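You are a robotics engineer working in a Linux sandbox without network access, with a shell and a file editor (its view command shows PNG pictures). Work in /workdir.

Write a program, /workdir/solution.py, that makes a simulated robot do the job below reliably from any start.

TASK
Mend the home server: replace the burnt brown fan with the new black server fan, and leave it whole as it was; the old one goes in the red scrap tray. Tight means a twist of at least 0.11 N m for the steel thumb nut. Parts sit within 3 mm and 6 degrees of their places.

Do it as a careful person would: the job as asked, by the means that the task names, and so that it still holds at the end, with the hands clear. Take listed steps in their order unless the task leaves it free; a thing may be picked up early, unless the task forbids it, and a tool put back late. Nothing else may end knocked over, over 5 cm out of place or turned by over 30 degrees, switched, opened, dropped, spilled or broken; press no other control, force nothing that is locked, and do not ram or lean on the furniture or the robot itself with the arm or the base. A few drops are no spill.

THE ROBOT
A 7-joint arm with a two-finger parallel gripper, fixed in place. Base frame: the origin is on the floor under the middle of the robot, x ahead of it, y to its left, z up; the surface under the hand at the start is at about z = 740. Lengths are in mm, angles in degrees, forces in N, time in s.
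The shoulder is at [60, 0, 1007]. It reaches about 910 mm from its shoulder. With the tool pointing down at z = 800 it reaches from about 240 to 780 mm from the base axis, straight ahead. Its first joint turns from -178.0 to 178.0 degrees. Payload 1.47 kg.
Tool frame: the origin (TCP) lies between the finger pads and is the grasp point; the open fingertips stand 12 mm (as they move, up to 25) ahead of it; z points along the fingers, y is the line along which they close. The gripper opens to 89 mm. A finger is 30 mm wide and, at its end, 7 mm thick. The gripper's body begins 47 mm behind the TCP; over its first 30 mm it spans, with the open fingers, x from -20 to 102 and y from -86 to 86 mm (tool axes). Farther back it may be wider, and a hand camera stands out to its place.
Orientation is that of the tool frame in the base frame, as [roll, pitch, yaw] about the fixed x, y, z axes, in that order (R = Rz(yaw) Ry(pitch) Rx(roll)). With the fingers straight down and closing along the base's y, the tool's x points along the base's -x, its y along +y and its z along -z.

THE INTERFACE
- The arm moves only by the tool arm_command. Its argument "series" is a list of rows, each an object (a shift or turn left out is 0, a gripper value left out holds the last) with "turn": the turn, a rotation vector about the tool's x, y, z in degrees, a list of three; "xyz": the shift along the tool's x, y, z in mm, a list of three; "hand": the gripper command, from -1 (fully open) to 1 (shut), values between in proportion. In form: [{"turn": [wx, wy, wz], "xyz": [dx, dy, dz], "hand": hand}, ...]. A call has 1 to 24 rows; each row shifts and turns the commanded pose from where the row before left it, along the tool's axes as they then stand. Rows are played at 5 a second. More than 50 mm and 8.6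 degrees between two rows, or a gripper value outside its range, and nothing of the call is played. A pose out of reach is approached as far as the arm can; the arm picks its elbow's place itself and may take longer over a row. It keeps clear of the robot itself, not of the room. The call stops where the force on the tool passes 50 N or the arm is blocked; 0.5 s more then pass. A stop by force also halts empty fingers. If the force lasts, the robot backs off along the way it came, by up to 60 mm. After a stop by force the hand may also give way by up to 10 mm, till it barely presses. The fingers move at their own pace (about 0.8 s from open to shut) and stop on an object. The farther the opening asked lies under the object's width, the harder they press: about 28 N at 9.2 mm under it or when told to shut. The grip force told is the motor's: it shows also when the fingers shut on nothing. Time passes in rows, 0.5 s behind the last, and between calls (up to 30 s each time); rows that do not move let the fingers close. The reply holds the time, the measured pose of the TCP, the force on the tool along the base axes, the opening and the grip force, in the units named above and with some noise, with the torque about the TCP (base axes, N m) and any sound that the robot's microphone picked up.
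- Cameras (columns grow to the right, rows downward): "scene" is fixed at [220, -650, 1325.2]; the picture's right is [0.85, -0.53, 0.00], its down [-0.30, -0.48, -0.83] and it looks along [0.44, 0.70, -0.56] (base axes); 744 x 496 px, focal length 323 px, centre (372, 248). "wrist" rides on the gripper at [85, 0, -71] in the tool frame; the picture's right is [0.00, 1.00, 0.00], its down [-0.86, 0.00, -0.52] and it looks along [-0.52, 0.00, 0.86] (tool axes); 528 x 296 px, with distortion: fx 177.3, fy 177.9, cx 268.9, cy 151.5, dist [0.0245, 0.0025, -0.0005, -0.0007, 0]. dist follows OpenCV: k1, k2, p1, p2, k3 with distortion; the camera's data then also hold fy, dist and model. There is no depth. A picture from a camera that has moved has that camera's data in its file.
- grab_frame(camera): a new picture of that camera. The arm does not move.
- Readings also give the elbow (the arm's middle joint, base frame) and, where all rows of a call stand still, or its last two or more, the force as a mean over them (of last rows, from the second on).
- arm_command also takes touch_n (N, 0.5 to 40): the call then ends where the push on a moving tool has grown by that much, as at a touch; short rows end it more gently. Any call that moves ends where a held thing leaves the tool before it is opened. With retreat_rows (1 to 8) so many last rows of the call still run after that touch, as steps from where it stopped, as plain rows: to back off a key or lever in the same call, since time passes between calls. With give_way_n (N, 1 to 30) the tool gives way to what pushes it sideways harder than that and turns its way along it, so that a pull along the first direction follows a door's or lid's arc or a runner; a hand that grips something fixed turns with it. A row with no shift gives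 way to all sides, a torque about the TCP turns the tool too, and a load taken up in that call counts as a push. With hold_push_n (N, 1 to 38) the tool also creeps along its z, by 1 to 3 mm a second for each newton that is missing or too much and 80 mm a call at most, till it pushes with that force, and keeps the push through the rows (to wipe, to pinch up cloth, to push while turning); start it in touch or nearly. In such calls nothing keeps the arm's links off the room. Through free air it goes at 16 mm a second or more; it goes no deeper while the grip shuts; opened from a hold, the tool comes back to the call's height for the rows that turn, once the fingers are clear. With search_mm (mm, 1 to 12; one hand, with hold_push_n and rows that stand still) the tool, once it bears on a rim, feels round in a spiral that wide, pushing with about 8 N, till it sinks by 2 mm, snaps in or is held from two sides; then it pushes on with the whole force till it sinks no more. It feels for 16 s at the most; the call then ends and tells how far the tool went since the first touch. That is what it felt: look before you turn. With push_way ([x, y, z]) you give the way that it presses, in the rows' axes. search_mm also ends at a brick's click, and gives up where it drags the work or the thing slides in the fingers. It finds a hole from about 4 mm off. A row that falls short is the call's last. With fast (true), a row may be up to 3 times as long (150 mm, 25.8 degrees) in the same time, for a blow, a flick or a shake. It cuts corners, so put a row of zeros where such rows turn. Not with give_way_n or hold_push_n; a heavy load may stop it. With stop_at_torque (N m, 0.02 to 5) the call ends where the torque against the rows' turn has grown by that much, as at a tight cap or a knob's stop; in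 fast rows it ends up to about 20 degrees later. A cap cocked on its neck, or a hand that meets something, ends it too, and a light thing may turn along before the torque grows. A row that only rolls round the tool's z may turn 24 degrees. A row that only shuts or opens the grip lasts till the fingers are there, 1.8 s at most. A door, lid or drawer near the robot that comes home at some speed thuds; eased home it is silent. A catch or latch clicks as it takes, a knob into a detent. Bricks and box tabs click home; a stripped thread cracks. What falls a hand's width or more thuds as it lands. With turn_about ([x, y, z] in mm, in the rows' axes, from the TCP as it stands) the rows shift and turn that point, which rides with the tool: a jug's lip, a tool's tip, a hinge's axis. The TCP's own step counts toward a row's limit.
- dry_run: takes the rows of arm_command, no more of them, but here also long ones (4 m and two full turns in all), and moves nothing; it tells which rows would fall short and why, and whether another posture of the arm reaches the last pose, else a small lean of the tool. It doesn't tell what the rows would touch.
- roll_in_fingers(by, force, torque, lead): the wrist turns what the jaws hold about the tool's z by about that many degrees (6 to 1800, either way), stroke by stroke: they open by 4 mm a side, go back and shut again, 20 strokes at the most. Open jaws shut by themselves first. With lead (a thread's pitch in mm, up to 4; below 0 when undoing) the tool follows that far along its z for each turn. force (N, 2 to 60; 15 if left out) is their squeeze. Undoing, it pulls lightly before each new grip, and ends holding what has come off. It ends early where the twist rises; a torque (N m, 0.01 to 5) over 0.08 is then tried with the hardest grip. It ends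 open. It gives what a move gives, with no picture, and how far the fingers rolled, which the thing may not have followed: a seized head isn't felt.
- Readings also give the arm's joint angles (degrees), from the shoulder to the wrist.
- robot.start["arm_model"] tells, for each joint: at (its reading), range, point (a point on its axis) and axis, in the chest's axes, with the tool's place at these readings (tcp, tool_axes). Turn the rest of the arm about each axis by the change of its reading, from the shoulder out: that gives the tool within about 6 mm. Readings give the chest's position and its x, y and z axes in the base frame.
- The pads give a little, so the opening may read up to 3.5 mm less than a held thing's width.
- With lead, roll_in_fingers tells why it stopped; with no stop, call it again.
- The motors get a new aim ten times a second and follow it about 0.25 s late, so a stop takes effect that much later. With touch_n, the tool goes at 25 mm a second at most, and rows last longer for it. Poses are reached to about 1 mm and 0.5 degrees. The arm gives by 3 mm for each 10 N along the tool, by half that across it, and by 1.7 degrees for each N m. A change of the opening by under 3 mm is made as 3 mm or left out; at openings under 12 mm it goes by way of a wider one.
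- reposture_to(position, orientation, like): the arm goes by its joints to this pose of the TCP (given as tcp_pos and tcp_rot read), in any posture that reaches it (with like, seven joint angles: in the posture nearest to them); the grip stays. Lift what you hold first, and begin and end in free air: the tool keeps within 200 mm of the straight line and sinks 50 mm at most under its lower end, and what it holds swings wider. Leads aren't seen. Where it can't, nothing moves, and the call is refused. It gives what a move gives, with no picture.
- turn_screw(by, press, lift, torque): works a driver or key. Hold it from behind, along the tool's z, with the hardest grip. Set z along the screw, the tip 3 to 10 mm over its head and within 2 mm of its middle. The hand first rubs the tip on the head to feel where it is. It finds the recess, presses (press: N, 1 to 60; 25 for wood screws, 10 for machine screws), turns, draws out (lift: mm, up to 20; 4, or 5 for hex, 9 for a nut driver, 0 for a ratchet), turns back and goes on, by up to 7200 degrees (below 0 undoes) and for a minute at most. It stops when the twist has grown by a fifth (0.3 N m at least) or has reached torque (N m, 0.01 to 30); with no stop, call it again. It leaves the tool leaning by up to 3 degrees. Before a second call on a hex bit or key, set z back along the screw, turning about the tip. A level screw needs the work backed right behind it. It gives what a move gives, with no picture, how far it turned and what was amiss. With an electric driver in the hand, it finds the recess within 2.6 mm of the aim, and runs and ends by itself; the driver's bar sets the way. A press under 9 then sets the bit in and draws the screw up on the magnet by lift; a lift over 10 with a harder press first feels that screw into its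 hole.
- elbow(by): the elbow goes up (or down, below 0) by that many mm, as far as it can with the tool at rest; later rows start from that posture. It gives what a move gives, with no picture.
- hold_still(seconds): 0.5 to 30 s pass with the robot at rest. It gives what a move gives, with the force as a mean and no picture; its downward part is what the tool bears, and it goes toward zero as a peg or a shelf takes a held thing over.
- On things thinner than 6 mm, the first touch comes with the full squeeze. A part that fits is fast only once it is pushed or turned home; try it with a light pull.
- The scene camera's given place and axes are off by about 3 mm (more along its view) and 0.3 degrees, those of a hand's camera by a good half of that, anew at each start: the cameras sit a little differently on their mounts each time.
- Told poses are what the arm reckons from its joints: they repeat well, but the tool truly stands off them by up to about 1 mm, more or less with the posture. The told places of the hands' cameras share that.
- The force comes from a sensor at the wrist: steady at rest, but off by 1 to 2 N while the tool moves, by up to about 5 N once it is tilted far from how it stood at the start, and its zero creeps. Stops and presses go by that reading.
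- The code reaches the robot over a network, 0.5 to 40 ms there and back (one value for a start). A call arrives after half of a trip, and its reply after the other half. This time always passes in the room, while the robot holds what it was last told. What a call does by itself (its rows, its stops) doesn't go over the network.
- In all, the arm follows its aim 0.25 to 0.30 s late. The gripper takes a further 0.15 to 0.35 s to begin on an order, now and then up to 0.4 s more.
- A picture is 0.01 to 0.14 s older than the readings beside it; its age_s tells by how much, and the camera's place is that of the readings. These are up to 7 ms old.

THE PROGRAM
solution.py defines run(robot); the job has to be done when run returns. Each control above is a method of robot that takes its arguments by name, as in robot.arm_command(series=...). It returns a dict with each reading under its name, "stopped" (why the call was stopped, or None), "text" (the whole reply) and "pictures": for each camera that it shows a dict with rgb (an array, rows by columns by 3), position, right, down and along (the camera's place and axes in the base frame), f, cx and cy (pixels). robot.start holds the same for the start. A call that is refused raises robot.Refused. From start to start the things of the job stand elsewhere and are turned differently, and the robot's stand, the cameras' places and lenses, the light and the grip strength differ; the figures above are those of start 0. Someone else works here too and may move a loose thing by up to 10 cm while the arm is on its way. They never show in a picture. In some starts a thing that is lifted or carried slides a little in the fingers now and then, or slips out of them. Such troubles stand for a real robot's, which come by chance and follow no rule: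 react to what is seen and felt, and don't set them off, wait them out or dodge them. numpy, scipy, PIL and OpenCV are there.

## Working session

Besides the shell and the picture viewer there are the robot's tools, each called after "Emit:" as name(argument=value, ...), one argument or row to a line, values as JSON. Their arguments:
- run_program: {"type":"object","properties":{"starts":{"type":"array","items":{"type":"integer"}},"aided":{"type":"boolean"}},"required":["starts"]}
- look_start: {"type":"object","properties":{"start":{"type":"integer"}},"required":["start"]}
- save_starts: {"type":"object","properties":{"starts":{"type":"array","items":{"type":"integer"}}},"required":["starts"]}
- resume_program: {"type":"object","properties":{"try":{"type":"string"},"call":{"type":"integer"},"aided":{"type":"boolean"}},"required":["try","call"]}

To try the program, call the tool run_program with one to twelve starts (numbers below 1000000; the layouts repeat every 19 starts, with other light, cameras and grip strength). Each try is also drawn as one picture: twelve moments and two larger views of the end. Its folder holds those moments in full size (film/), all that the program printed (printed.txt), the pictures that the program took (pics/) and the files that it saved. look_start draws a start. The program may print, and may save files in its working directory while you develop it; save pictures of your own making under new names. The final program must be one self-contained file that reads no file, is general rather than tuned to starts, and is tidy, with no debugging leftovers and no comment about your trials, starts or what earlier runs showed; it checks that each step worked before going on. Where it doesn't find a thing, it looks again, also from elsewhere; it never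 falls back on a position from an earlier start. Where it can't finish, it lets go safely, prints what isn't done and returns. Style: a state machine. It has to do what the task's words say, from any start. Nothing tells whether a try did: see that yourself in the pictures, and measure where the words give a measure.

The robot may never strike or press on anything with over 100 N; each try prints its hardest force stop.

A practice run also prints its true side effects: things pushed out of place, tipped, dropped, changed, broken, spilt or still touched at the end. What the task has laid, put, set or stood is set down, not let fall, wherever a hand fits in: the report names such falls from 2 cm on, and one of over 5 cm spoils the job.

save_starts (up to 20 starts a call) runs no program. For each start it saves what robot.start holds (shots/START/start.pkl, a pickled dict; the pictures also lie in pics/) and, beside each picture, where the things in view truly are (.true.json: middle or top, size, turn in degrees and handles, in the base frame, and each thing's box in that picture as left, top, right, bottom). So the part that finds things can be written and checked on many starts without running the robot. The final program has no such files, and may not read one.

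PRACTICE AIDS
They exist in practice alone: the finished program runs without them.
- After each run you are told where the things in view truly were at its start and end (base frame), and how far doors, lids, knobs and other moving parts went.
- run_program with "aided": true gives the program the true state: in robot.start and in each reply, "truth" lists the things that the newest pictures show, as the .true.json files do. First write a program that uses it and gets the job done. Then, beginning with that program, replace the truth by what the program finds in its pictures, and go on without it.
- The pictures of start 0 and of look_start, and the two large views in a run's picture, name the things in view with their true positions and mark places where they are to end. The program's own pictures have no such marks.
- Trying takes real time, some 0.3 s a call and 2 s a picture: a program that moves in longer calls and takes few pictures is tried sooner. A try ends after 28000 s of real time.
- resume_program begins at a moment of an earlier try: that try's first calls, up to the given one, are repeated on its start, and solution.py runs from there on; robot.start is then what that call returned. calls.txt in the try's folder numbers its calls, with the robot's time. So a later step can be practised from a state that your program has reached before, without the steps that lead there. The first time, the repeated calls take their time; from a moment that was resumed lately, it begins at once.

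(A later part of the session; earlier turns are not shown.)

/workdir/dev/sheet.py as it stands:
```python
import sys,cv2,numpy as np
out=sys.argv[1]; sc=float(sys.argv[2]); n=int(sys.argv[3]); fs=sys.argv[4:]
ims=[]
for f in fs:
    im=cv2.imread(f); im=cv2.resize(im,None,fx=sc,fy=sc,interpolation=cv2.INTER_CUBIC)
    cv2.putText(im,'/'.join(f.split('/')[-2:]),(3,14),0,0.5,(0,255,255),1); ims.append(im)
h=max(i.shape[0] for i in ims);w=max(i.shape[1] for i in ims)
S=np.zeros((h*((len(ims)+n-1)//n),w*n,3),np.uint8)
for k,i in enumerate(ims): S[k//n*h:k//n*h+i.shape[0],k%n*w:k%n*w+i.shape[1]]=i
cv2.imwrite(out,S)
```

View /tmp/a.png

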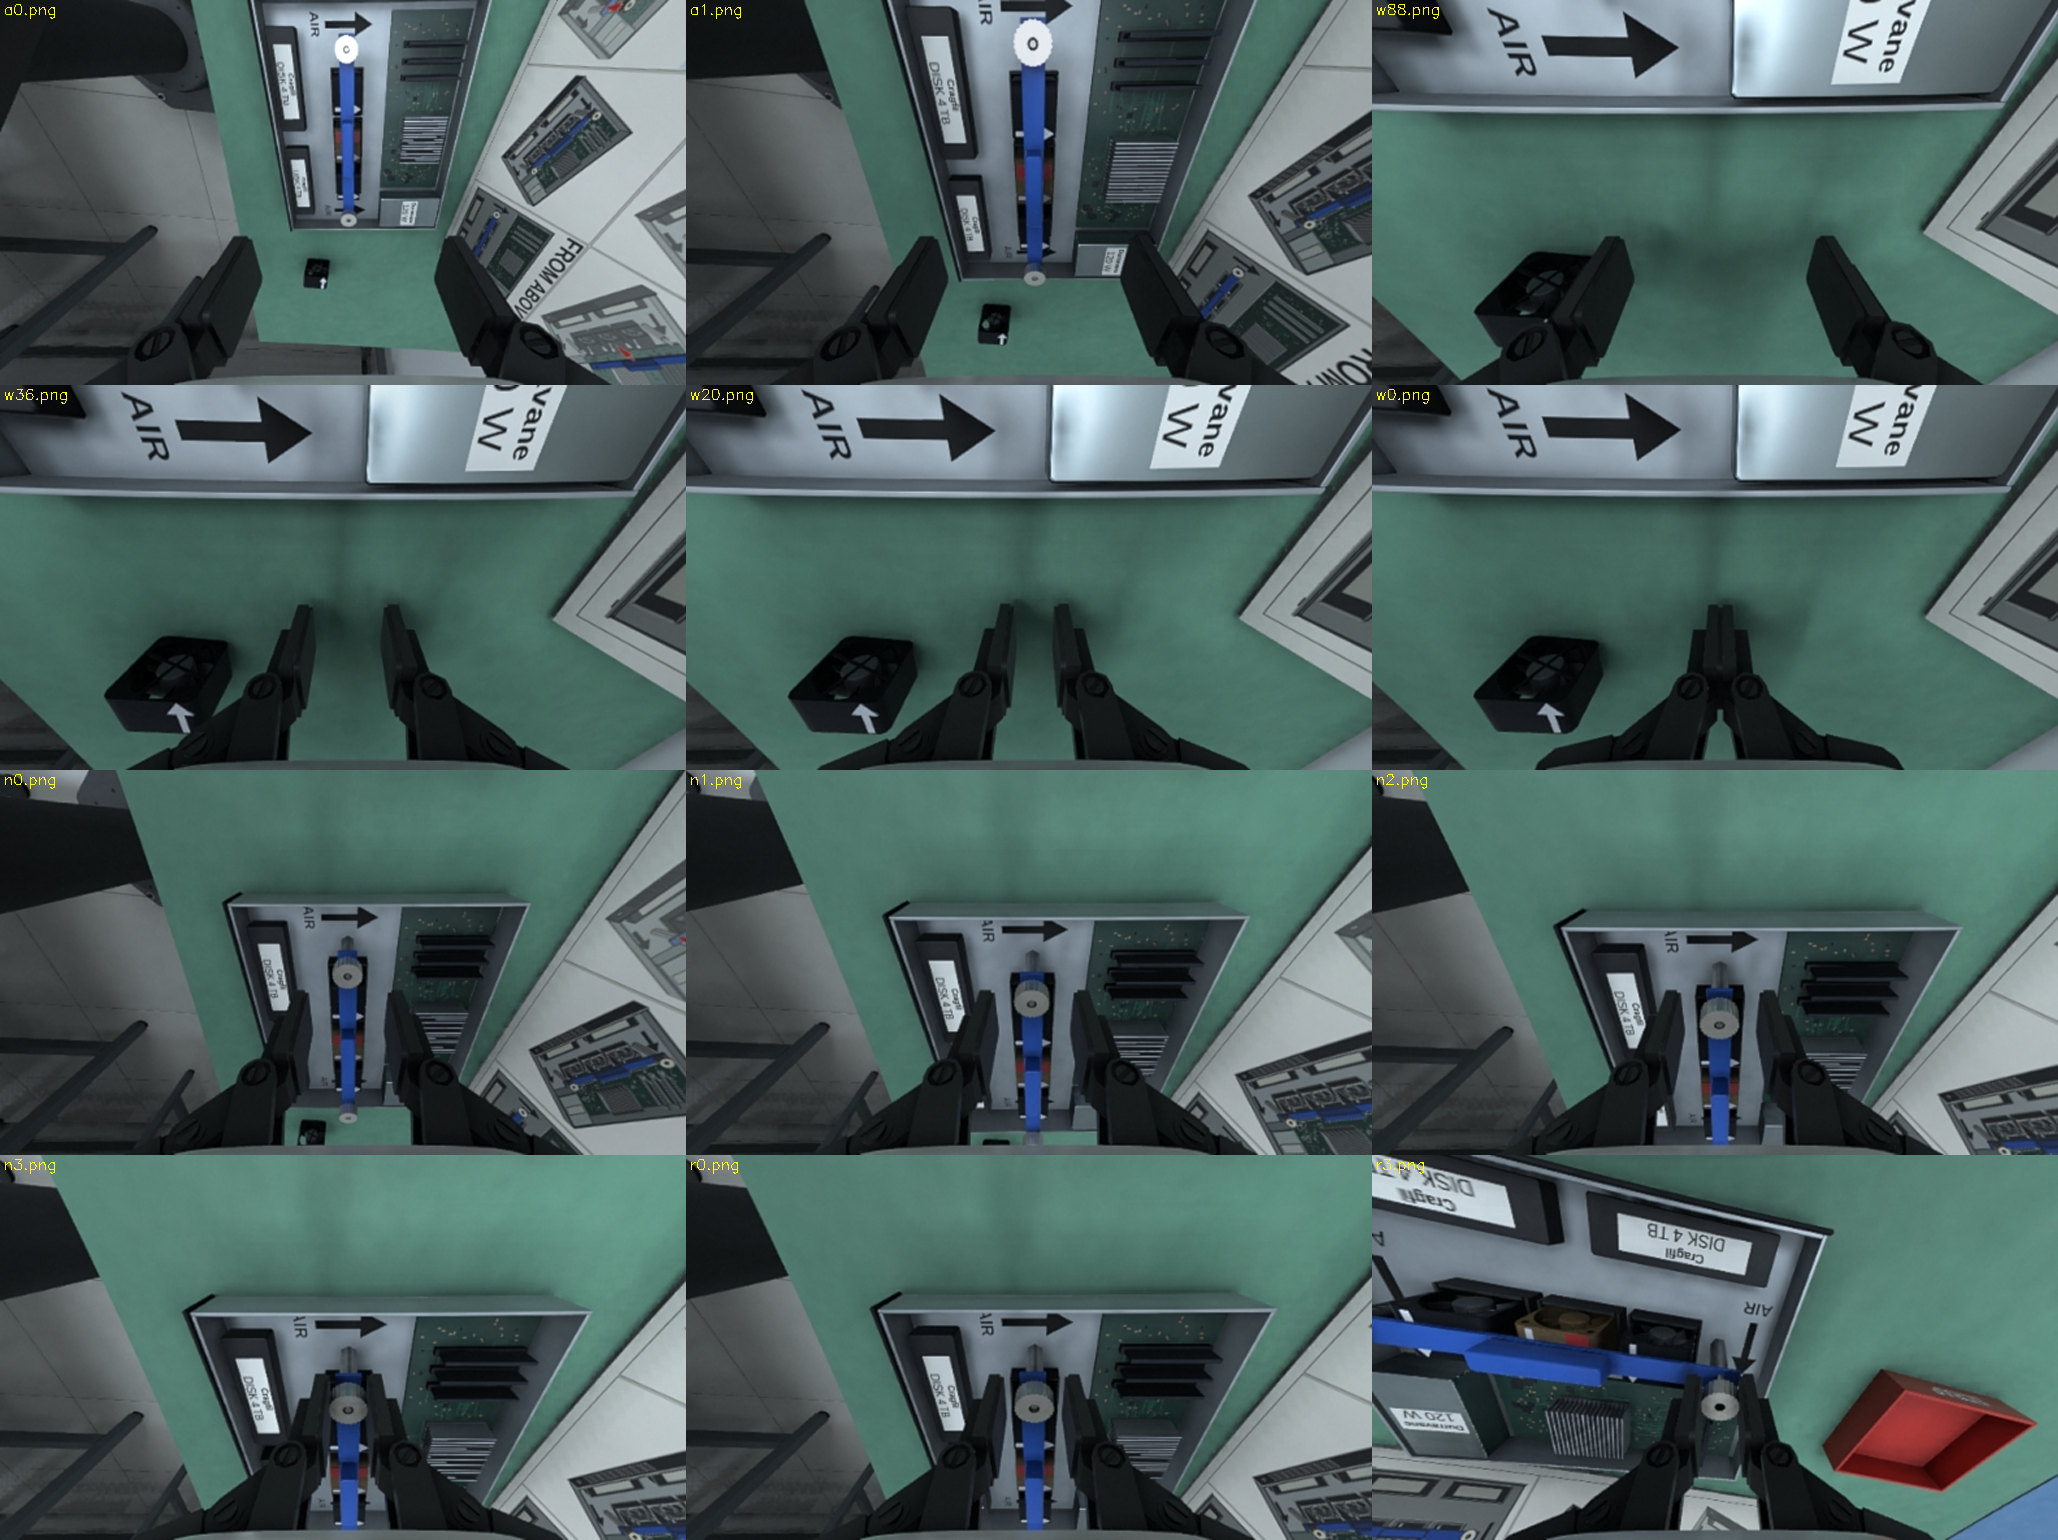

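```bash
cd /workdir && tail -5 runs/004_start9/calls.txt | cut -c1-200; cat > dev/base.py <<'E'
import numpy as np, cv2, pickle
from scipy.spatial.transform import Rotation as Rot
Z=np.array([0,0,1.])
def rmat(rpy): return Rot.from_euler('xyz', rpy, degrees=True).as_matrix()
def rpy(R): return Rot.from_matrix(R).as_euler('xyz',degrees=True).tolist()
def hand(w): return float(np.clip(1-2*w/88.8,-1,1))
def down(xdir_deg, tilt=0.0):
    a=np.radians(xdir_deg); x=np.array([np.cos(a),np.sin(a),0]); z=np.array([0,0,-1.]); y=np.cross(z,x)
    return np.column_stack([x,y,z])@Rot.from_euler('y',tilt,degrees=True).as_matrix()
def at(p,z): return np.array([p[0],p[1],z],float)
class Arm:
    def __init__(s,robot):
        s.r=robot; s.last=robot.start; s.sync()
    def sync(s): s.cp,s.cR=s.p,s.R
    @property
    def p(s): return np.array(s.last['tcp_pos'],float)
    @property
    def R(s): return rmat(s.last['tcp_rot'])
    def rows(s,p,R,step=40,ang=8,w=None):
        p0,R0=s.cp,s.cR
        rv=Rot.from_matrix(R0.T@R).as_rotvec()
        n=int(max(1,np.ceil(np.linalg.norm(p-p0)/step),np.ceil(np.degrees(np.linalg.norm(rv))/ang)))
        out=[];Rc=R0;poses=[]
        for i in range(n):
            row={'xyz':(Rc.T@(p-p0)/n).tolist(),'turn':(np.degrees(rv)/n).tolist()}
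            if w is not None: row['hand']=hand(w)
            out.append(row); Rc=Rc@Rot.from_rotvec(rv/n).as_matrix(); poses.append((p0+(p-p0)*(i+1)/n,Rc))
        return out[:24],poses[:24][-1],n<=24
    def go(s,p,R=None,step=40,ang=8,w=None,**kw):
        p=np.array(p,float); R=s.cR if R is None else R
        while True:
            rows,end,done=s.rows(p,R,step,ang,w); p0=s.cp
            s.last=s.r.arm_command(series=rows,**kw)
            if s.last['stopped']:
                d=end[0]-p0; s.cp=p0+d*np.clip((s.p-p0)@d/max(d@d,1e-6),0,1); break
            s.cp,s.cR=end
            if done: break
        s.log('go e=%s'%(s.p-p).round(1))
        return s.last
    def settle(s,tol=0.3,n=4):
        for i in range(n):
            e=s.cp-s.p
            if np.linalg.norm(e)<tol: break
            s.last=s.r.arm_command(series=[{'xyz':(s.cR.T@e*0.8).tolist()}]); s.log(' settle e=%s'%(s.p-s.cp).round(1))
    def repost(s,p,xdir):
        az=np.degrees(np.arctan2(p[1],p[0]-60)); R=down(xdir)
        s.last=s.r.reposture_to(position=list(map(float,p)),orientation=rpy(R),like=[az,25,0,100,0,60,(az-xdir+180)%360-180]); s.cp,s.cR=np.array(p,float),R; s.log('repost e=%s'%(s.p-p).round(1))
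    def log(s,tag):
        l=s.last
        extra=[x for x in l['text'].split('\n') if x.split(':')[0] not in('time_s','tcp_pos','tcp_rot','force','wrist_torque','grip_width','finger_force','joint angles','elbow','chest position','chest axes','mean force','truth')]
        print(tag,'|t',l['time_s'],l['tcp_pos'],l['tcp_rot'],'F',l['force'],'T',l['wrist_torque'],'w',l['grip_width'],l['finger_force'],'J3,7',l['joint angles'][2::4],' / '.join(extra)[:200])
    def grip(s,w,n=1):
        s.last=s.r.arm_command(series=[{'hand':hand(w)}]*n); s.log('grip %s'%w); return s.last
    def snap(s,name,cam='wrist',show=()):
        r=s.r.grab_frame(camera=cam)
        pickle.dump({'pic':r['pictures'][cam],'truth':r.get('truth'),'tcp_pos':s.last['tcp_pos'],'tcp_rot':s.last['tcp_rot'],'w':s.last['grip_width']},open(name+'.pkl','wb'))
        cv2.imwrite(name+'.png',r['pictures'][cam]['rgb'][:,:,::-1])
        for t in r.get('truth') or []:
            if any(k in t['name'] for k in show) and 'centre' in t: print('    T',name,t['name'],t['centre'],t['yaw'],t['tilt'],t['size'])
        return r
E
cat dev/base.py > solution.py; cat >> solution.py <<'E'
def run(robot):
    a=Arm(robot)
    c=np.array([484.,374,793]); yaw=-41
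    u=np.array([np.cos(np.radians(yaw)),np.sin(np.radians(yaw)),0]); v=np.array([-u[1],u[0],0])
    R=down(yaw+180)
    a.go(at(a.p,870),step=5)
    a.repost(at(c-u*90,880),yaw+180); a.snap('h0',show=['nut'])
    s0=c-u*175-v*50
    a.go(at(s0,880)); a.go(at(s0,785)); a.snap('h1',show=['nut']); a.go(at(s0,755),step=1.5,touch_n=3); a.grip(40); a.snap('h2',show=['nut'])
    a.go(at(s0,880)); a.snap('h3',show=['nut'])
    n=c+u*90
    a.go(at(n,860),down(yaw+130)); a.go(at(n,815),step=10); a.settle(); a.grip(14,2)
    for i in range(3):
        a.last=robot.roll_in_fingers(by=-1800,lead=-0.7,force=20,torque=0.5); a.log('roll')
        r=a.snap('r%d'%i,show=['nut'])
        if a.last['finger_force']>3: break
    a.sync()
    a.go(at(a.p,870),step=5)
    a.repost(at(n,880),yaw+180); a.snap('h4',show=['nut'])
    s1=c-u*175+v*10
    a.go(at(s1,880)); a.go(at(s1,785)); a.go(at(s1,755),step=1.5,touch_n=3); a.grip(40); a.snap('h5',show=['nut'])
    a.go(at(s1,880),w=88)
    a.go(at(c,880)); a.snap('b0'); a.go(at(c,840)); a.snap('b1'); a.go(at(c-u*60,840)); a.snap('b2'); a.go(at(c+u*175,850)); a.snap('b3')
    a.go(at(c,850),w=30); a.go(at(c,815),step=10); a.settle(); a.snap('b4'); a.grip(0,2); a.snap('b5',show=['bar'])
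    a.go(at(c,822),step=1,touch_n=10); a.snap('b6',show=['bar'])
    a.go(at(c,835),step=1,touch_n=10); a.snap('b7',show=['bar'])
    a.go(at(c,880)); a.snap('b8',show=['bar'])
    s2=c+u*290+v*20
    a.go(at(s2,880)); a.go(at(s2,790)); a.snap('b9',show=['bar']); a.go(at(s2,755),step=1.5,touch_n=3); a.grip(30); a.snap('b10',show=['bar'])
    a.go(at(s2,880),w=88); a.snap('b11')
    a.go(at(c,880)); a.snap('f0'); a.go(at(c+u*60,840)); a.snap('f1')
    a.go(at(c,840),w=45); a.go(at(c,790),step=10,touch_n=5); a.settle(); a.snap('f2'); a.grip(0,2); a.snap('f3',show=['burnt'])
    for i in range(8):
        a.go(a.cp+Z*2,step=1)
    a.go(at(c,860),step=5); a.snap('f4',show=['burnt'])
    t=np.array([307,601,0.])
    a.go(at(t,860)); a.snap('f5'); a.go(at(t,810));a.go(at(t,770),step=1.5,touch_n=3); a.grip(45); a.go(at(t,880)); a.snap('f6',show=['burnt'])
    a.go(at(c,880),w=88); a.snap('s0'); a.go(at(c+u*60,840)); a.snap('s1'); a.go(at(c+u*85,830)); a.snap('s2');a.go(at(c+u*20,830)); a.snap('s3')
    a.go(at(c+v*30,850),down(yaw+235)); a.snap('s4')
    a.go(at(c+v*30,900))
E
```

```text
71 197.9 s grab_frame
72 259.4 s roll_in_fingers
73 259.4 s grab_frame
74 278.2 s roll_in_fingers
75 278.2 s grab_frame
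```

Emit:
resume_program(
  try="004_start9",
  call=75,
  aided=true,
)

```text
start 9: the program ran to its end; ended at 570 s after 105 calls; force stops 0; side effects: none; picture: runs/005_start9/film.png
truly, at the start (base frame, mm): open home server middle [498.0, 390.0, 770.0], turned -41.0 degrees; black server fan middle [445.0, 408.0, 765.0], turned -41.0 degrees; black server fan middle [623.0, 179.0, 760.0], turned 41.0 degrees; black server fan middle [524.0, 340.0, 765.0], turned -41.0 degrees; blue fan bar middle [484.0, 374.0, 793.0], turned -41.0 degrees; steel thumb nut middle [416.0, 433.0, 794.0], turned -41.0 degrees; steel thumb nut middle [552.0, 315.0, 794.0], turned -41.0 degrees; burnt brown fan middle [484.0, 374.0, 765.0], turned -41.0 degrees; red scrap tray top [307.0, 601.0, 744.0], turned -47.0 degrees; server leaflet middle [648.0, 564.0, 883.0], turned -48.0 degrees
truly, at the end (base frame, mm): open home server middle [498.0, 390.0, 770.0], turned -41.0 degrees; black server fan middle [445.0, 408.0, 765.0], turned -41.0 degrees; black server fan middle [623.0, 179.0, 760.0], turned 41.0 degrees; black server fan middle [523.0, 340.0, 765.0], turned -41.0 degrees; blue fan bar middle [717.0, 199.0, 748.0], turned -41.0 degrees; steel thumb nut middle [318.0, 453.0, 746.0], turned 135.0 degrees; steel thumb nut middle [357.0, 498.0, 746.0], turned 13.0 degrees; burnt brown fan middle [307.0, 602.0, 764.0], turned -41.0 degrees; red scrap tray top [307.0, 601.0, 744.0], turned -47.0 degrees; server leaflet middle [648.0, 564.0, 883.0], turned -48.0 degrees; red scrap tray middle [307.0, 601.0, 754.0], turned -47.0 degrees
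urnt brown fan [484.0, 374.0, 835.0] -41.0 1 [40.0, 28.0, 40.0]
go e=[ 0.9 -0.9  0.8] |t 552.1 [307.9, 600.1, 860.8] [-179.9, 0.1, 138.9] F [0.2, -0.3, -0.3] T [0.04, 0.0, 0.0] w 28.0 28.1 J3,7 [11.0, -66.9] joints allow a turn about the tool's z of: [260.0, -120.0]
go e=[-0.1 -0.3 -0.2] |t 553.3 [306.9, 600.7, 809.8] [-179.9, 0.0, 139.0] F [0.0, -0.4, -0.3] T [0.06, 0.0, 0.0] w 28.0 27.2 J3,7 [10.9, -66.3] joints allow a turn about the tool's z of: [270.0, -120.0]
go e=[-0.2  0.3 19.5] |t 557.2 [306.8, 601.3, 789.5] [-179.9, 0.0, 138.9] F [0.0, -0.6, 0.4] T [0.03, -0.04, 0.0] w 28.0 28.0 J3,7 [10.8, -66.1] joints allow a turn about the tool's z of: [270.0, -120.0] / stopped in row 17: the force on the tool changed by as much as was asked; the commanded pose now lies on the row's line, as far along as th
grip 45 |t 558.4 [306.8, 601.3, 789.4] [-179.9, 0.0, 138.9] F [0.1, -0.3, 0.1] T [0.03, 0.0, 0.01] w 44.8 0.1 J3,7 [10.8, -66.1] joints allow a turn about the tool's z of: [270.0, -120.0]
go e=[ 0.1 -0.8  0.1] |t 559.6 [307.1, 600.2, 880.1] [-179.9, 0.0, 138.9] F [0.1, -0.5, -0.1] T [0.06, 0.02, 0.0] w 44.8 0.1 J3,7 [12.3, -66.7] joints allow a turn about the tool's z of: [260.0, -120.0]
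    T f6 burnt brown fan [307.0, 602.0, 764.0] -41.0 0 [40.0, 28.0, 40.0]
go e=[-0.5 -0.1 -0.4] |t 562.6 [483.5, 373.9, 879.6] [-180.0, 0.1, 138.9] F [-0.1, -0.4, 0.2] T [0.04, -0.01, 0.0] w 88.3 0.0 J3,7 [9.5, -94.4] joints allow a turn about the tool's z of: [310.0, -110.0]
go e=[-0.4  0.2 -0.5] |t 563.8 [528.9, 334.8, 839.5] [-180.0, 0.0, 138.9] F [0.0, -0.4, 0.0] T [0.04, -0.02, 0.0] w 88.3 0.1 J3,7 [5.7, -101.1] joints allow a turn about the tool's z of: [310.0, -100.0]
go e=[-0.2  0.8 -0.4] |t 564.7 [548.0, 319.0, 829.6] [-180.0, 0.0, 138.9] F [0.0, -0.4, 0.2] T [0.05, 0.0, 0.0] w 88.3 0.0 J3,7 [5.2, -103.5] joints allow a turn about the tool's z of: [310.0, -100.0]
go e=[-0.4  0.  -0.9] |t 565.8 [498.7, 360.9, 829.1] [180.0, 0.2, 138.8] F [0.3, -0.6, 0.0] T [0.07, 0.03, 0.01] w 88.3 0.1 J3,7 [6.9, -96.4] joints allow a turn about the tool's z of: [310.0, -110.0]
go e=[-0.2 -1.2  0.1] |t 568.6 [503.5, 395.4, 850.1] [-179.9, 0.1, -166.2] F [0.0, -0.4, 0.1] T [0.05, -0.01, 0.01] w 88.3 0.0 J3,7 [18.1, -144.8] joints allow a turn about the tool's z of: [360.0, -50.0]
go e=[-0.8 -0.6 -0.8] |t 569.6 [502.9, 396.0, 899.2] [-179.9, 0.0, -166.2] F [-0.1, -0.5, -0.3] T [0.06, -0.02, 0.0] w 88.3 0.1 J3,7 [19.3, -145.6] joints allow a turn about the tool's z of: [360.0, -30.0]
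```

```bash
ls /workdir/runs
```

```text
002_start1
003_start9
004_start9
005_start9
```

```bash
cd /workdir/runs/005_start9 && sed -e "s/joints allow a turn about the tool's z of: \[[^]]*\]//" -e 's/the force on the tool changed by.*/TOUCH/' printed.txt | grep -v "^go e.*w 88" | head -95 | cut -c1-215 | grep -vE "^go e=.* (880|879|870|869)\.[0-9]\]"; sed -i 's/^    def log(s,tag):/    def log(s,tag):/; s/,.truth.)\]/,"truth","joints allow a turn about the tool'"'"'s z of")]/' ../../dev/base.py; python3 ../../dev/sheet.py /tmp/a.png 1.3 3 h0.png h1.png h2.png h3.png h5.png b0.png b1.png b2.png b3.png b5.png b7.png b8.png b10.png b11.png f0.png
```

```text
repost e=[-0.3  0.6 -0.2] |t 283.0 [415.8, 433.6, 879.8] [179.8, 0.1, 138.9] F [-0.4, -0.4, -0.4] T [0.05, -0.06, -0.01] w 20.0 27.8 J3,7 [3.8, -87.1] 
    T h0 steel thumb nut [415.0, 435.0, 859.0] 135.0 2 [20.0, 20.0, 13.0]
    T h0 steel thumb nut [552.0, 315.0, 794.0] -41.0 0 [20.0, 20.0, 13.0]
go e=[ 0.3  0.7 -0.7] |t 285.4 [319.4, 451.8, 784.3] [-179.9, 0.1, 139.1] F [-0.3, -0.3, -0.3] T [0.04, -0.05, 0.0] w 20.0 27.9 J3,7 [7.7, -75.2] 
    T h1 steel thumb nut [319.0, 453.0, 763.0] 136.0 2 [20.0, 20.0, 13.0]
    T h1 steel thumb nut [552.0, 315.0, 794.0] -41.0 0 [20.0, 20.0, 13.0]
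go e=[ 0.2  0.5 12.9] |t 288.6 [319.3, 451.6, 767.9] [-179.9, 0.0, 139.1] F [-0.3, -0.3, 0.2] T [0.06, -0.05, 0.0] w 20.0 28.1 J3,7 [7.5, -74.9]  / stopped in row 13: TOUCH
grip 40 |t 290.0 [319.3, 451.5, 767.9] [-179.9, 0.0, 139.1] F [-0.3, -0.5, 0.0] T [0.07, -0.05, 0.0] w 40.0 0.0 J3,7 [7.5, -74.9] 
    T h2 steel thumb nut [318.0, 453.0, 746.0] 135.0 0 [20.0, 20.0, 13.0]
    T h2 steel thumb nut [552.0, 315.0, 794.0] -41.0 0 [20.0, 20.0, 13.0]
    T h3 steel thumb nut [318.0, 453.0, 746.0] 135.0 0 [20.0, 20.0, 13.0]
    T h3 steel thumb nut [552.0, 315.0, 794.0] -41.0 0 [20.0, 20.0, 13.0]
go e=[-0.1  1.8 -0.3] |t 293.2 [551.8, 316.8, 859.7] [179.9, 0.0, 89.2] F [-0.5, 0.1, -0.1] T [0.01, -0.06, 0.0] w 40.0 0.1 J3,7 [-6.0, -58.6] 
go e=[-0.   0.2 -0.3] |t 294.8 [551.9, 315.2, 814.7] [179.9, 0.0, 89.1] F [-0.3, -0.4, 0.0] T [0.05, -0.04, 0.0] w 40.0 0.0 J3,7 [-5.3, -58.9] 
 settle e=[-0.   0.2 -0.4] |t 295.6 [551.9, 315.2, 814.6] [179.9, 0.0, 89.2] F [-0.3, -0.3, -0.1] T [0.05, -0.03, -0.01] w 40.0 0.1 J3,7 [-5.3, -58.9] 
 settle e=[ 0.1  0.2 -0.3] |t 296.4 [552.0, 315.2, 814.7] [179.9, 0.0, 89.2] F [-0.3, -0.3, -0.1] T [0.04, -0.04, 0.0] w 40.0 0.0 J3,7 [-5.3, -58.9] 
 settle e=[-0.   0.2 -0.3] |t 297.1 [551.9, 315.2, 814.7] [179.9, 0.0, 89.2] F [-0.3, -0.3, -0.1] T [0.04, -0.04, 0.0] w 40.0 0.0 J3,7 [-5.3, -58.9] 
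 settle e=[0.2 0.1 1.1] |t 297.9 [552.1, 315.1, 816.1] [179.9, 0.0, 89.2] F [-0.3, -0.4, -0.2] T [0.05, -0.04, 0.0] w 40.0 0.1 J3,7 [-5.3, -58.9] 
grip 14 |t 299.9 [551.8, 314.5, 816.1] [179.8, 0.0, 89.1] F [-0.2, -0.3, -0.1] T [0.03, -0.04, -0.01] w 20.0 16.5 J3,7 [-5.3, -58.9] 
roll |t 363.8 [552.6, 315.1, 817.9] [179.7, 0.1, -141.2] F [-0.4, -0.4, -0.1] T [0.06, -0.06, 0.0] w 30.7 0.0 J3,7 [38.2, -168.8] fingers rolled: -850.0 / strokes: 6
    T r0 steel thumb nut [318.0, 453.0, 746.0] 135.0 0 [20.0, 20.0, 13.0]
    T r0 steel thumb nut [552.0, 315.0, 796.0] 89.0 0 [20.0, 20.0, 13.0]
roll |t 436.7 [552.2, 314.7, 819.5] [-179.9, -0.7, -141.2] F [-0.4, -0.3, 0.0] T [0.04, -0.07, 0.0] w 30.7 0.1 J3,7 [43.0, -166.2] fingers rolled: -900.0 / strokes: 6
    T r1 steel thumb nut [318.0, 453.0, 746.0] 135.0 0 [20.0, 20.0, 13.0]
    T r1 steel thumb nut [552.0, 315.0, 798.0] -89.0 0 [20.0, 20.0, 13.0]
roll |t 481.5 [552.6, 315.2, 825.0] [-179.5, -0.5, -140.8] F [-0.2, -0.2, -0.3] T [0.03, -0.03, 0.01] w 19.5 27.8 J3,7 [43.7, -166.2] fingers rolled: -540.0 / strokes: 4 / stopped: it has come off its thread and is 
    T r2 steel thumb nut [318.0, 453.0, 746.0] 135.0 0 [20.0, 20.0, 13.0]
    T r2 steel thumb nut [552.0, 315.0, 804.0] 93.0 1 [20.0, 20.0, 13.0]
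repost e=[ 0.2  0.3 -0.1] |t 485.9 [552.1, 315.3, 879.9] [179.8, 0.0, 139.1] F [-0.2, -0.3, -0.2] T [0.03, -0.03, 0.0] w 19.5 28.0 J3,7 [1.8, -105.9] 
    T h4 steel thumb nut [318.0, 453.0, 746.0] 135.0 0 [20.0, 20.0, 13.0]
    T h4 steel thumb nut [552.0, 316.0, 859.0] 13.0 1 [20.0, 20.0, 13.0]
go e=[-0.1  0.9 -0.4] |t 489.1 [358.4, 497.3, 784.6] [179.8, 0.0, 139.0] F [-0.2, -0.3, -0.1] T [0.04, -0.03, 0.0] w 19.5 27.9 J3,7 [7.5, -76.0] 
go e=[-0.5  0.2 12.6] |t 492.5 [358.0, 496.6, 767.6] [179.9, 0.0, 139.0] F [-0.3, -0.4, 0.4] T [0.04, -0.04, 0.01] w 19.5 27.6 J3,7 [7.5, -75.7]  / stopped in row 14: TOUCH
grip 40 |t 493.9 [358.0, 496.6, 767.6] [179.9, 0.0, 139.0] F [-0.2, -0.3, 0.2] T [0.04, -0.03, 0.01] w 39.7 0.1 J3,7 [7.5, -75.7] 
    T h5 steel thumb nut [318.0, 453.0, 746.0] 135.0 0 [20.0, 20.0, 13.0]
    T h5 steel thumb nut [357.0, 498.0, 746.0] 13.0 0 [20.0, 20.0, 13.0]
go e=[-0.6  0.   0.2] |t 503.6 [483.4, 374.0, 850.2] [-180.0, 0.0, 138.8] F [0.3, -0.3, -0.2] T [0.02, 0.02, 0.01] w 30.4 0.0 J3,7 [4.7, -95.7] 
go e=[-0.4 -0.3  0.7] |t 505.8 [483.6, 373.7, 815.7] [180.0, -0.1, 139.0] F [0.0, -0.2, 0.1] T [0.01, 0.0, 0.01] w 30.4 0.1 J3,7 [4.9, -95.6] 
 settle e=[-0.3  0.  -0.6] |t 506.5 [483.7, 374.0, 814.4] [-179.9, -0.1, 139.0] F [-0.1, -0.3, 0.1] T [0.03, -0.02, 0.01] w 30.4 0.0 J3,7 [4.9, -95.6] 
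 settle e=[0.3 0.6 0.2] |t 507.3 [484.3, 374.6, 815.2] [-179.9, -0.1, 139.0] F [-0.2, -0.4, -0.1] T [0.04, -0.03, 0.01] w 30.4 0.1 J3,7 [4.9, -95.6] 
 settle e=[ 0.5 -0.6  0.1] |t 508.1 [484.5, 373.4, 815.1] [180.0, -0.1, 139.0] F [-0.2, -0.3, 0.0] T [0.02, -0.03, 0.01] w 30.4 0.1 J3,7 [4.9, -95.7] 
 settle e=[-0.2  0.   0.3] |t 508.9 [483.8, 374.0, 815.3] [-179.9, -0.1, 139.0] F [0.0, -0.2, 0.0] T [0.02, 0.0, 0.0] w 30.4 0.3 J3,7 [4.9, -95.6] 
grip 0 |t 510.5 [483.8, 374.0, 815.2] [-179.9, -0.2, 139.0] F [-0.1, -0.2, 0.0] T [0.04, -0.01, 0.0] w 12.0 28.3 J3,7 [5.0, -95.6] 
    T b5 blue fan bar [484.0, 374.0, 794.0] -41.0 0 [204.0, 14.0, 17.0]
go e=[-0.4  0.2 -0.3] |t 512.5 [483.6, 374.2, 821.7] [180.0, -0.1, 139.0] F [-0.2, -0.3, -0.5] T [0.04, -0.03, 0.0] w 12.0 28.0 J3,7 [5.1, -95.6] 
    T b6 blue fan bar [485.0, 374.0, 800.0] -41.0 0 [204.0, 14.0, 17.0]
go e=[-0.2  0.6  0.1] |t 515.7 [483.8, 374.6, 835.1] [180.0, -0.1, 139.0] F [-0.2, -0.4, -0.4] T [0.05, -0.02, 0.0] w 12.0 28.1 J3,7 [5.3, -95.6] 
    T b7 blue fan bar [485.0, 375.0, 813.0] -41.0 0 [204.0, 14.0, 17.0]
    T b8 blue fan bar [485.0, 374.0, 858.0] -41.0 0 [204.0, 14.0, 17.0]
go e=[-0.6 -0.2 -0.6] |t 520.4 [715.4, 198.6, 789.4] [-179.9, 0.0, 139.0] F [-0.2, -0.4, -1.2] T [0.05, -0.03, 0.0] w 12.0 28.0 J3,7 [0.7, -121.8] 
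    T b9 blue fan bar [716.0, 199.0, 767.0] -41.0 0 [204.0, 14.0, 17.0]
go e=[ 0.   0.1 15.5] |t 524.2 [716.0, 198.9, 770.5] [-180.0, -0.1, 139.1] F [-0.1, -0.2, 0.0] T [0.0, -0.02, 0.01] w 12.0 28.1 J3,7 [0.9, -121.9]  / stopped in row 16: TOUCH
grip 30 |t 525.3 [716.0, 198.9, 770.4] [-180.0, -0.1, 139.1] F [-0.1, -0.2, 0.1] T [0.02, -0.02, 0.01] w 30.1 0.0 J3,7 [0.9, -121.9] 
    T b10 blue fan bar [717.0, 199.0, 748.0] -41.0 0 [204.0, 14.0, 17.0]
go e=[-0.1  0.4  0.4] |t 531.9 [483.9, 374.4, 840.4] [-179.9, 0.2, 139.0] F [0.0, -0.3, 0.0] T [0.02, 0.0, 0.01] w 45.6 0.0 J3,7 [6.5, -94.8] 
go e=[-0.3  0.2 -0.4] |t 534.5 [483.7, 374.2, 789.6] [-179.8, 0.2, 139.0] F [0.0, -0.2, 0.1] T [0.03, 0.0, 0.01] w 45.6 0.1 J3,7 [6.3, -94.1] 
 settle e=[-0.3  0.4 -0.1] |t 535.3 [483.7, 374.4, 789.9] [-179.9, 0.2, 139.0] F [-0.1, -0.2, 0.2] T [0.03, -0.02, 0.01] w 45.6 0.0 J3,7 [6.4, -94.1] 
 settle e=[ 0.6 -0.4  0.1] |t 536.0 [484.6, 373.6, 790.1] [-179.9, 0.2, 139.0] F [0.0, -0.4, 0.1] T [0.05, -0.01, 0.01] w 45.6 0.1 J3,7 [6.3, -94.2] 
 settle e=[-0.2  0.5 -0.1] |t 536.8 [483.8, 374.5, 789.9] [-179.8, 0.2, 139.0] F [0.0, -0.3, 0.1] T [0.04, -0.01, 0.01] w 45.6 0.1 J3,7 [6.4, -94.1] 
 settle e=[-0.1  0.4  0. ] |t 537.6 [483.9, 374.4, 790.0] [-179.9, 0.2, 139.0] F [0.1, -0.3, 0.1] T [0.04, 0.01, 0.01] w 45.6 0.1 J3,7 [6.4, -94.1] 
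grip 0 |t 539.2 [483.6, 373.4, 790.4] [-180.0, 0.2, 139.0] F [0.1, 0.3, 0.3] T [0.07, -0.01, 0.02] w 28.0 28.4 J3,7 [6.4, -94.2] 
    T f3 burnt brown fan [484.0, 374.0, 765.0] -41.0 1 [40.0, 28.0, 40.0]
go e=[-0.3 -0.5 -0.4] |t 540.3 [483.7, 373.5, 791.6] [-179.9, 0.2, 139.0] F [0.4, 0.3, -0.6] T [0.09, -0.02, 0.03] w 28.0 28.4 J3,7 [6.4, -94.2] 
go e=[-0.2 -0.7 -0.1] |t 541.2 [483.8, 373.3, 793.9] [-179.9, 0.2, 139.0] F [-0.1, -0.4, -0.3] T [0.05, 0.0, 0.01] w 28.0 28.2 J3,7 [6.5, -94.2] 
go e=[-0.3 -0.6 -0.1] |t 542.2 [483.7, 373.4, 795.9] [-179.9, 0.2, 139.0] F [0.0, -0.3, -0.5] T [0.04, 0.0, 0.01] w 28.0 27.9 J3,7 [6.5, -94.2] 
go e=[-0.2 -0.6 -0.3] |t 543.2 [483.8, 373.4, 797.7] [-179.9, 0.2, 139.0] F [-0.1, -0.4, -0.5] T [0.06, -0.01, 0.01] w 28.0 28.1 J3,7 [6.6, -94.2] 
go e=[-0.3 -0.4  0.4] |t 544.2 [483.7, 373.6, 800.4] [-179.9, 0.2, 139.0] F [0.0, -0.3, -0.5] T [0.04, 0.0, 0.0] w 28.0 28.0 J3,7 [6.6, -94.2] 
go e=[-0.1 -0.5  0.5] |t 545.1 [483.9, 373.5, 802.5] [-179.9, 0.2, 139.0] F [-0.1, -0.4, -0.5] T [0.05, -0.02, 0.0] w 28.0 28.0 J3,7 [6.6, -94.2] 
go e=[-0.2 -0.7  0.1] |t 546.1 [483.8, 373.3, 804.1] [-179.9, 0.2, 139.0] F [0.1, -0.2, -0.5] T [0.03, 0.0, 0.0] w 28.0 28.1 J3,7 [6.7, -94.3] 
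go e=[-0.2 -0.9  0.2] |t 547.1 [483.8, 373.1, 806.2] [-179.9, 0.2, 139.0] F [0.0, -0.3, -0.4] T [0.04, -0.01, 0.0] w 28.0 27.7 J3,7 [6.7, -94.3] 
go e=[ 0.  -0.5  0.1] |t 549.9 [484.0, 373.5, 860.1] [-179.9, 0.2, 139.0] F [0.1, -0.2, -0.3] T [0.03, 0.01, 0.0] w 28.0 27.9 J3,7 [7.6, -94.7] 
    T f4 burnt brown fan [484.0, 374.0, 835.0] -41.0 1 [40.0, 28.0, 40.0]
go e=[ 0.9 -0.9  0.8] |t 552.1 [307.9, 600.1, 860.8] [-179.9, 0.1, 138.9] F [0.2, -0.3, -0.3] T [0.04, 0.0, 0.0] w 28.0 28.1 J3,7 [11.0, -66.9] 
go e=[-0.1 -0.3 -0.2] |t 553.3 [306.9, 600.7, 809.8] [-179.9, 0.0, 139.0] F [0.0, -0.4, -0.3] T [0.06, 0.0, 0.0] w 28.0 27.2 J3,7 [10.9, -66.3] 
go e=[-0.2  0.3 19.5] |t 557.2 [306.8, 601.3, 789.5] [-179.9, 0.0, 138.9] F [0.0, -0.6, 0.4] T [0.03, -0.04, 0.0] w 28.0 28.0 J3,7 [10.8, -66.1]  / stopped in row 17: TOUCH
grip 45 |t 558.4 [306.8, 601.3, 789.4] [-179.9, 0.0, 138.9] F [0.1, -0.3, 0.1] T [0.03, 0.0, 0.01] w 44.8 0.1 J3,7 [10.8, -66.1] 
    T f6 burnt brown fan [307.0, 602.0, 764.0] -41.0 0 [40.0, 28.0, 40.0]
```

View /tmp/a.png

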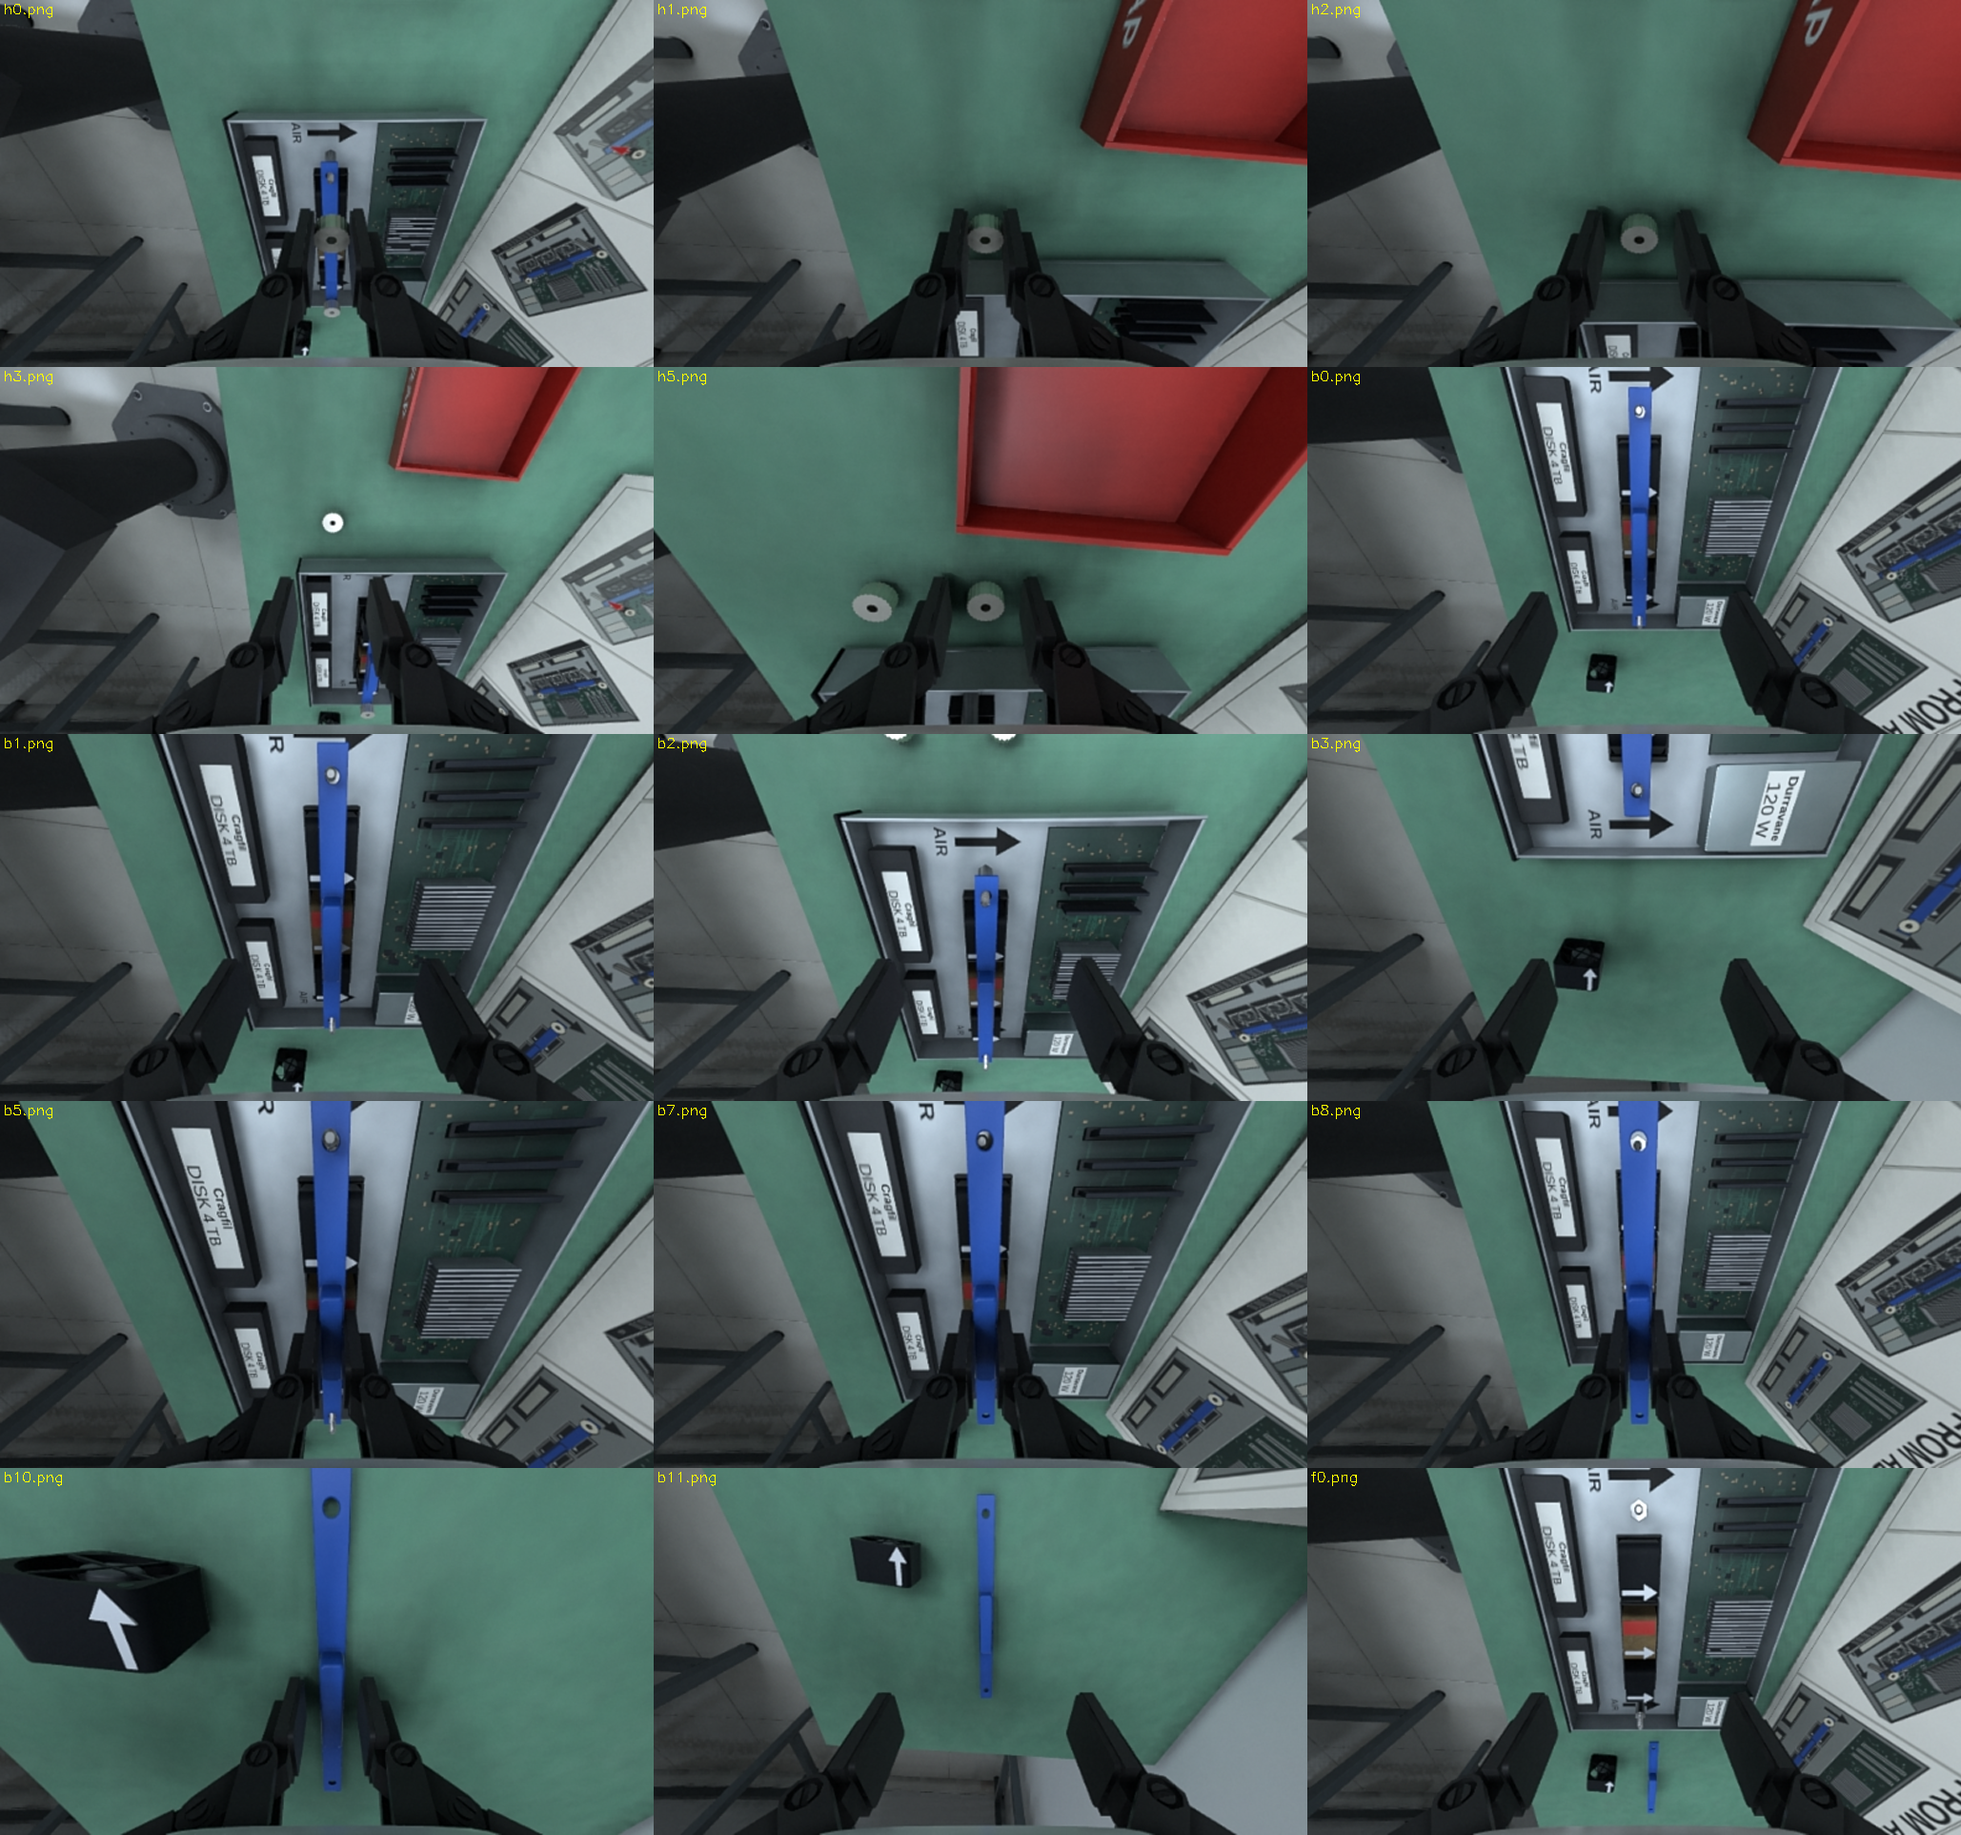

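```bash
cd /workdir && cat > dev/cam.py <<'E'
import numpy as np, cv2, pickle
class View:
    def __init__(s,pic):
        s.rgb=np.asarray(pic['rgb']); s.pos=np.array(pic['position'],float)
        s.R=np.array([pic['right'],pic['down'],pic['along']],float)
        s.K=np.array([[pic['f'],0,pic['cx']],[0,pic.get('fy',pic['f']),pic['cy']],[0,0,1.]]); s.d=np.array(pic.get('dist',[0]*5),float)
    def proj(s,P):
        q=(np.asarray(P,float)-s.pos)@s.R.T; z=np.maximum(q[...,2],1e-3); x=q[...,0]/z; y=q[...,1]/z
        r=np.minimum(x*x+y*y,9); k1,k2,p1,p2,k3=s.d; g=1+r*(k1+r*(k2+r*k3))
        return np.stack([s.K[0,0]*(x*g+2*p1*x*y+p2*(r+2*x*x))+s.K[0,2],s.K[1,1]*(y*g+p1*(r+2*y*y)+2*p2*x*y)+s.K[1,2]],-1)
    def ortho(s,c,yaw,z,half,res):
        a=np.radians(yaw);u=np.array([np.cos(a),np.sin(a),0]);v=np.array([-u[1],u[0],0])
        U,V=np.meshgrid(np.arange(-half[0],half[0],res),-np.arange(-half[1],half[1],res))
        P=np.array([c[0],c[1],z])+U[...,None]*u+V[...,None]*v
        m=s.proj(P).astype(np.float32)
        return cv2.remap(s.rgb,m[...,0],m[...,1],cv2.INTER_CUBIC)
def load(f): return View(pickle.load(open(f,'rb'))['pic'])
def grid(im,half,res,step=10):
    im=im.copy()
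    for x in range(-int(half[0])//step*step,int(half[0]),step):
        X=int(round((x+half[0])/res)); cv2.line(im,(X,0),(X,8 if x%50 else 20),(255,255,0),1)
        if x%50==0: cv2.putText(im,str(x),(X+2,28),0,0.4,(255,255,0))
    for y in range(-int(half[1])//step*step,int(half[1]),step):
        Y=int(round((half[1]-y)/res)); cv2.line(im,(0,Y),(8 if y%50 else 20,Y),(255,255,0),1)
    return im
E
cd runs/005_start9; python3 ../../dev/sheet.py /tmp/a.png 1.3 3 f1.png f3.png f4.png f6.png s0.png s1.png s2.png s3.png s4.png; cd ../..; python3 - <<'E'
import sys; sys.path.insert(0,'dev')
from cam import *
c=(484,374)
L=[('005_start9/s0',785),('005_start9/s2',757),('005_start9/b1',788),('004_start9/a1',801),('003_start9/a1',801)]
ims=[grid(load(f'runs/{f}.pkl').ortho(c,-41,z,(120,25),0.15),(120,25),0.15) for f,z in L]
ims.append(grid(load(f'runs/005_start9/b11.pkl').ortho((717,199),-41,743,(120,25),0.15),(120,25),0.15))
cv2.imwrite('/tmp/b.png',np.vstack(ims)[:,:,::-1])
E
```

```text
(no output)
```

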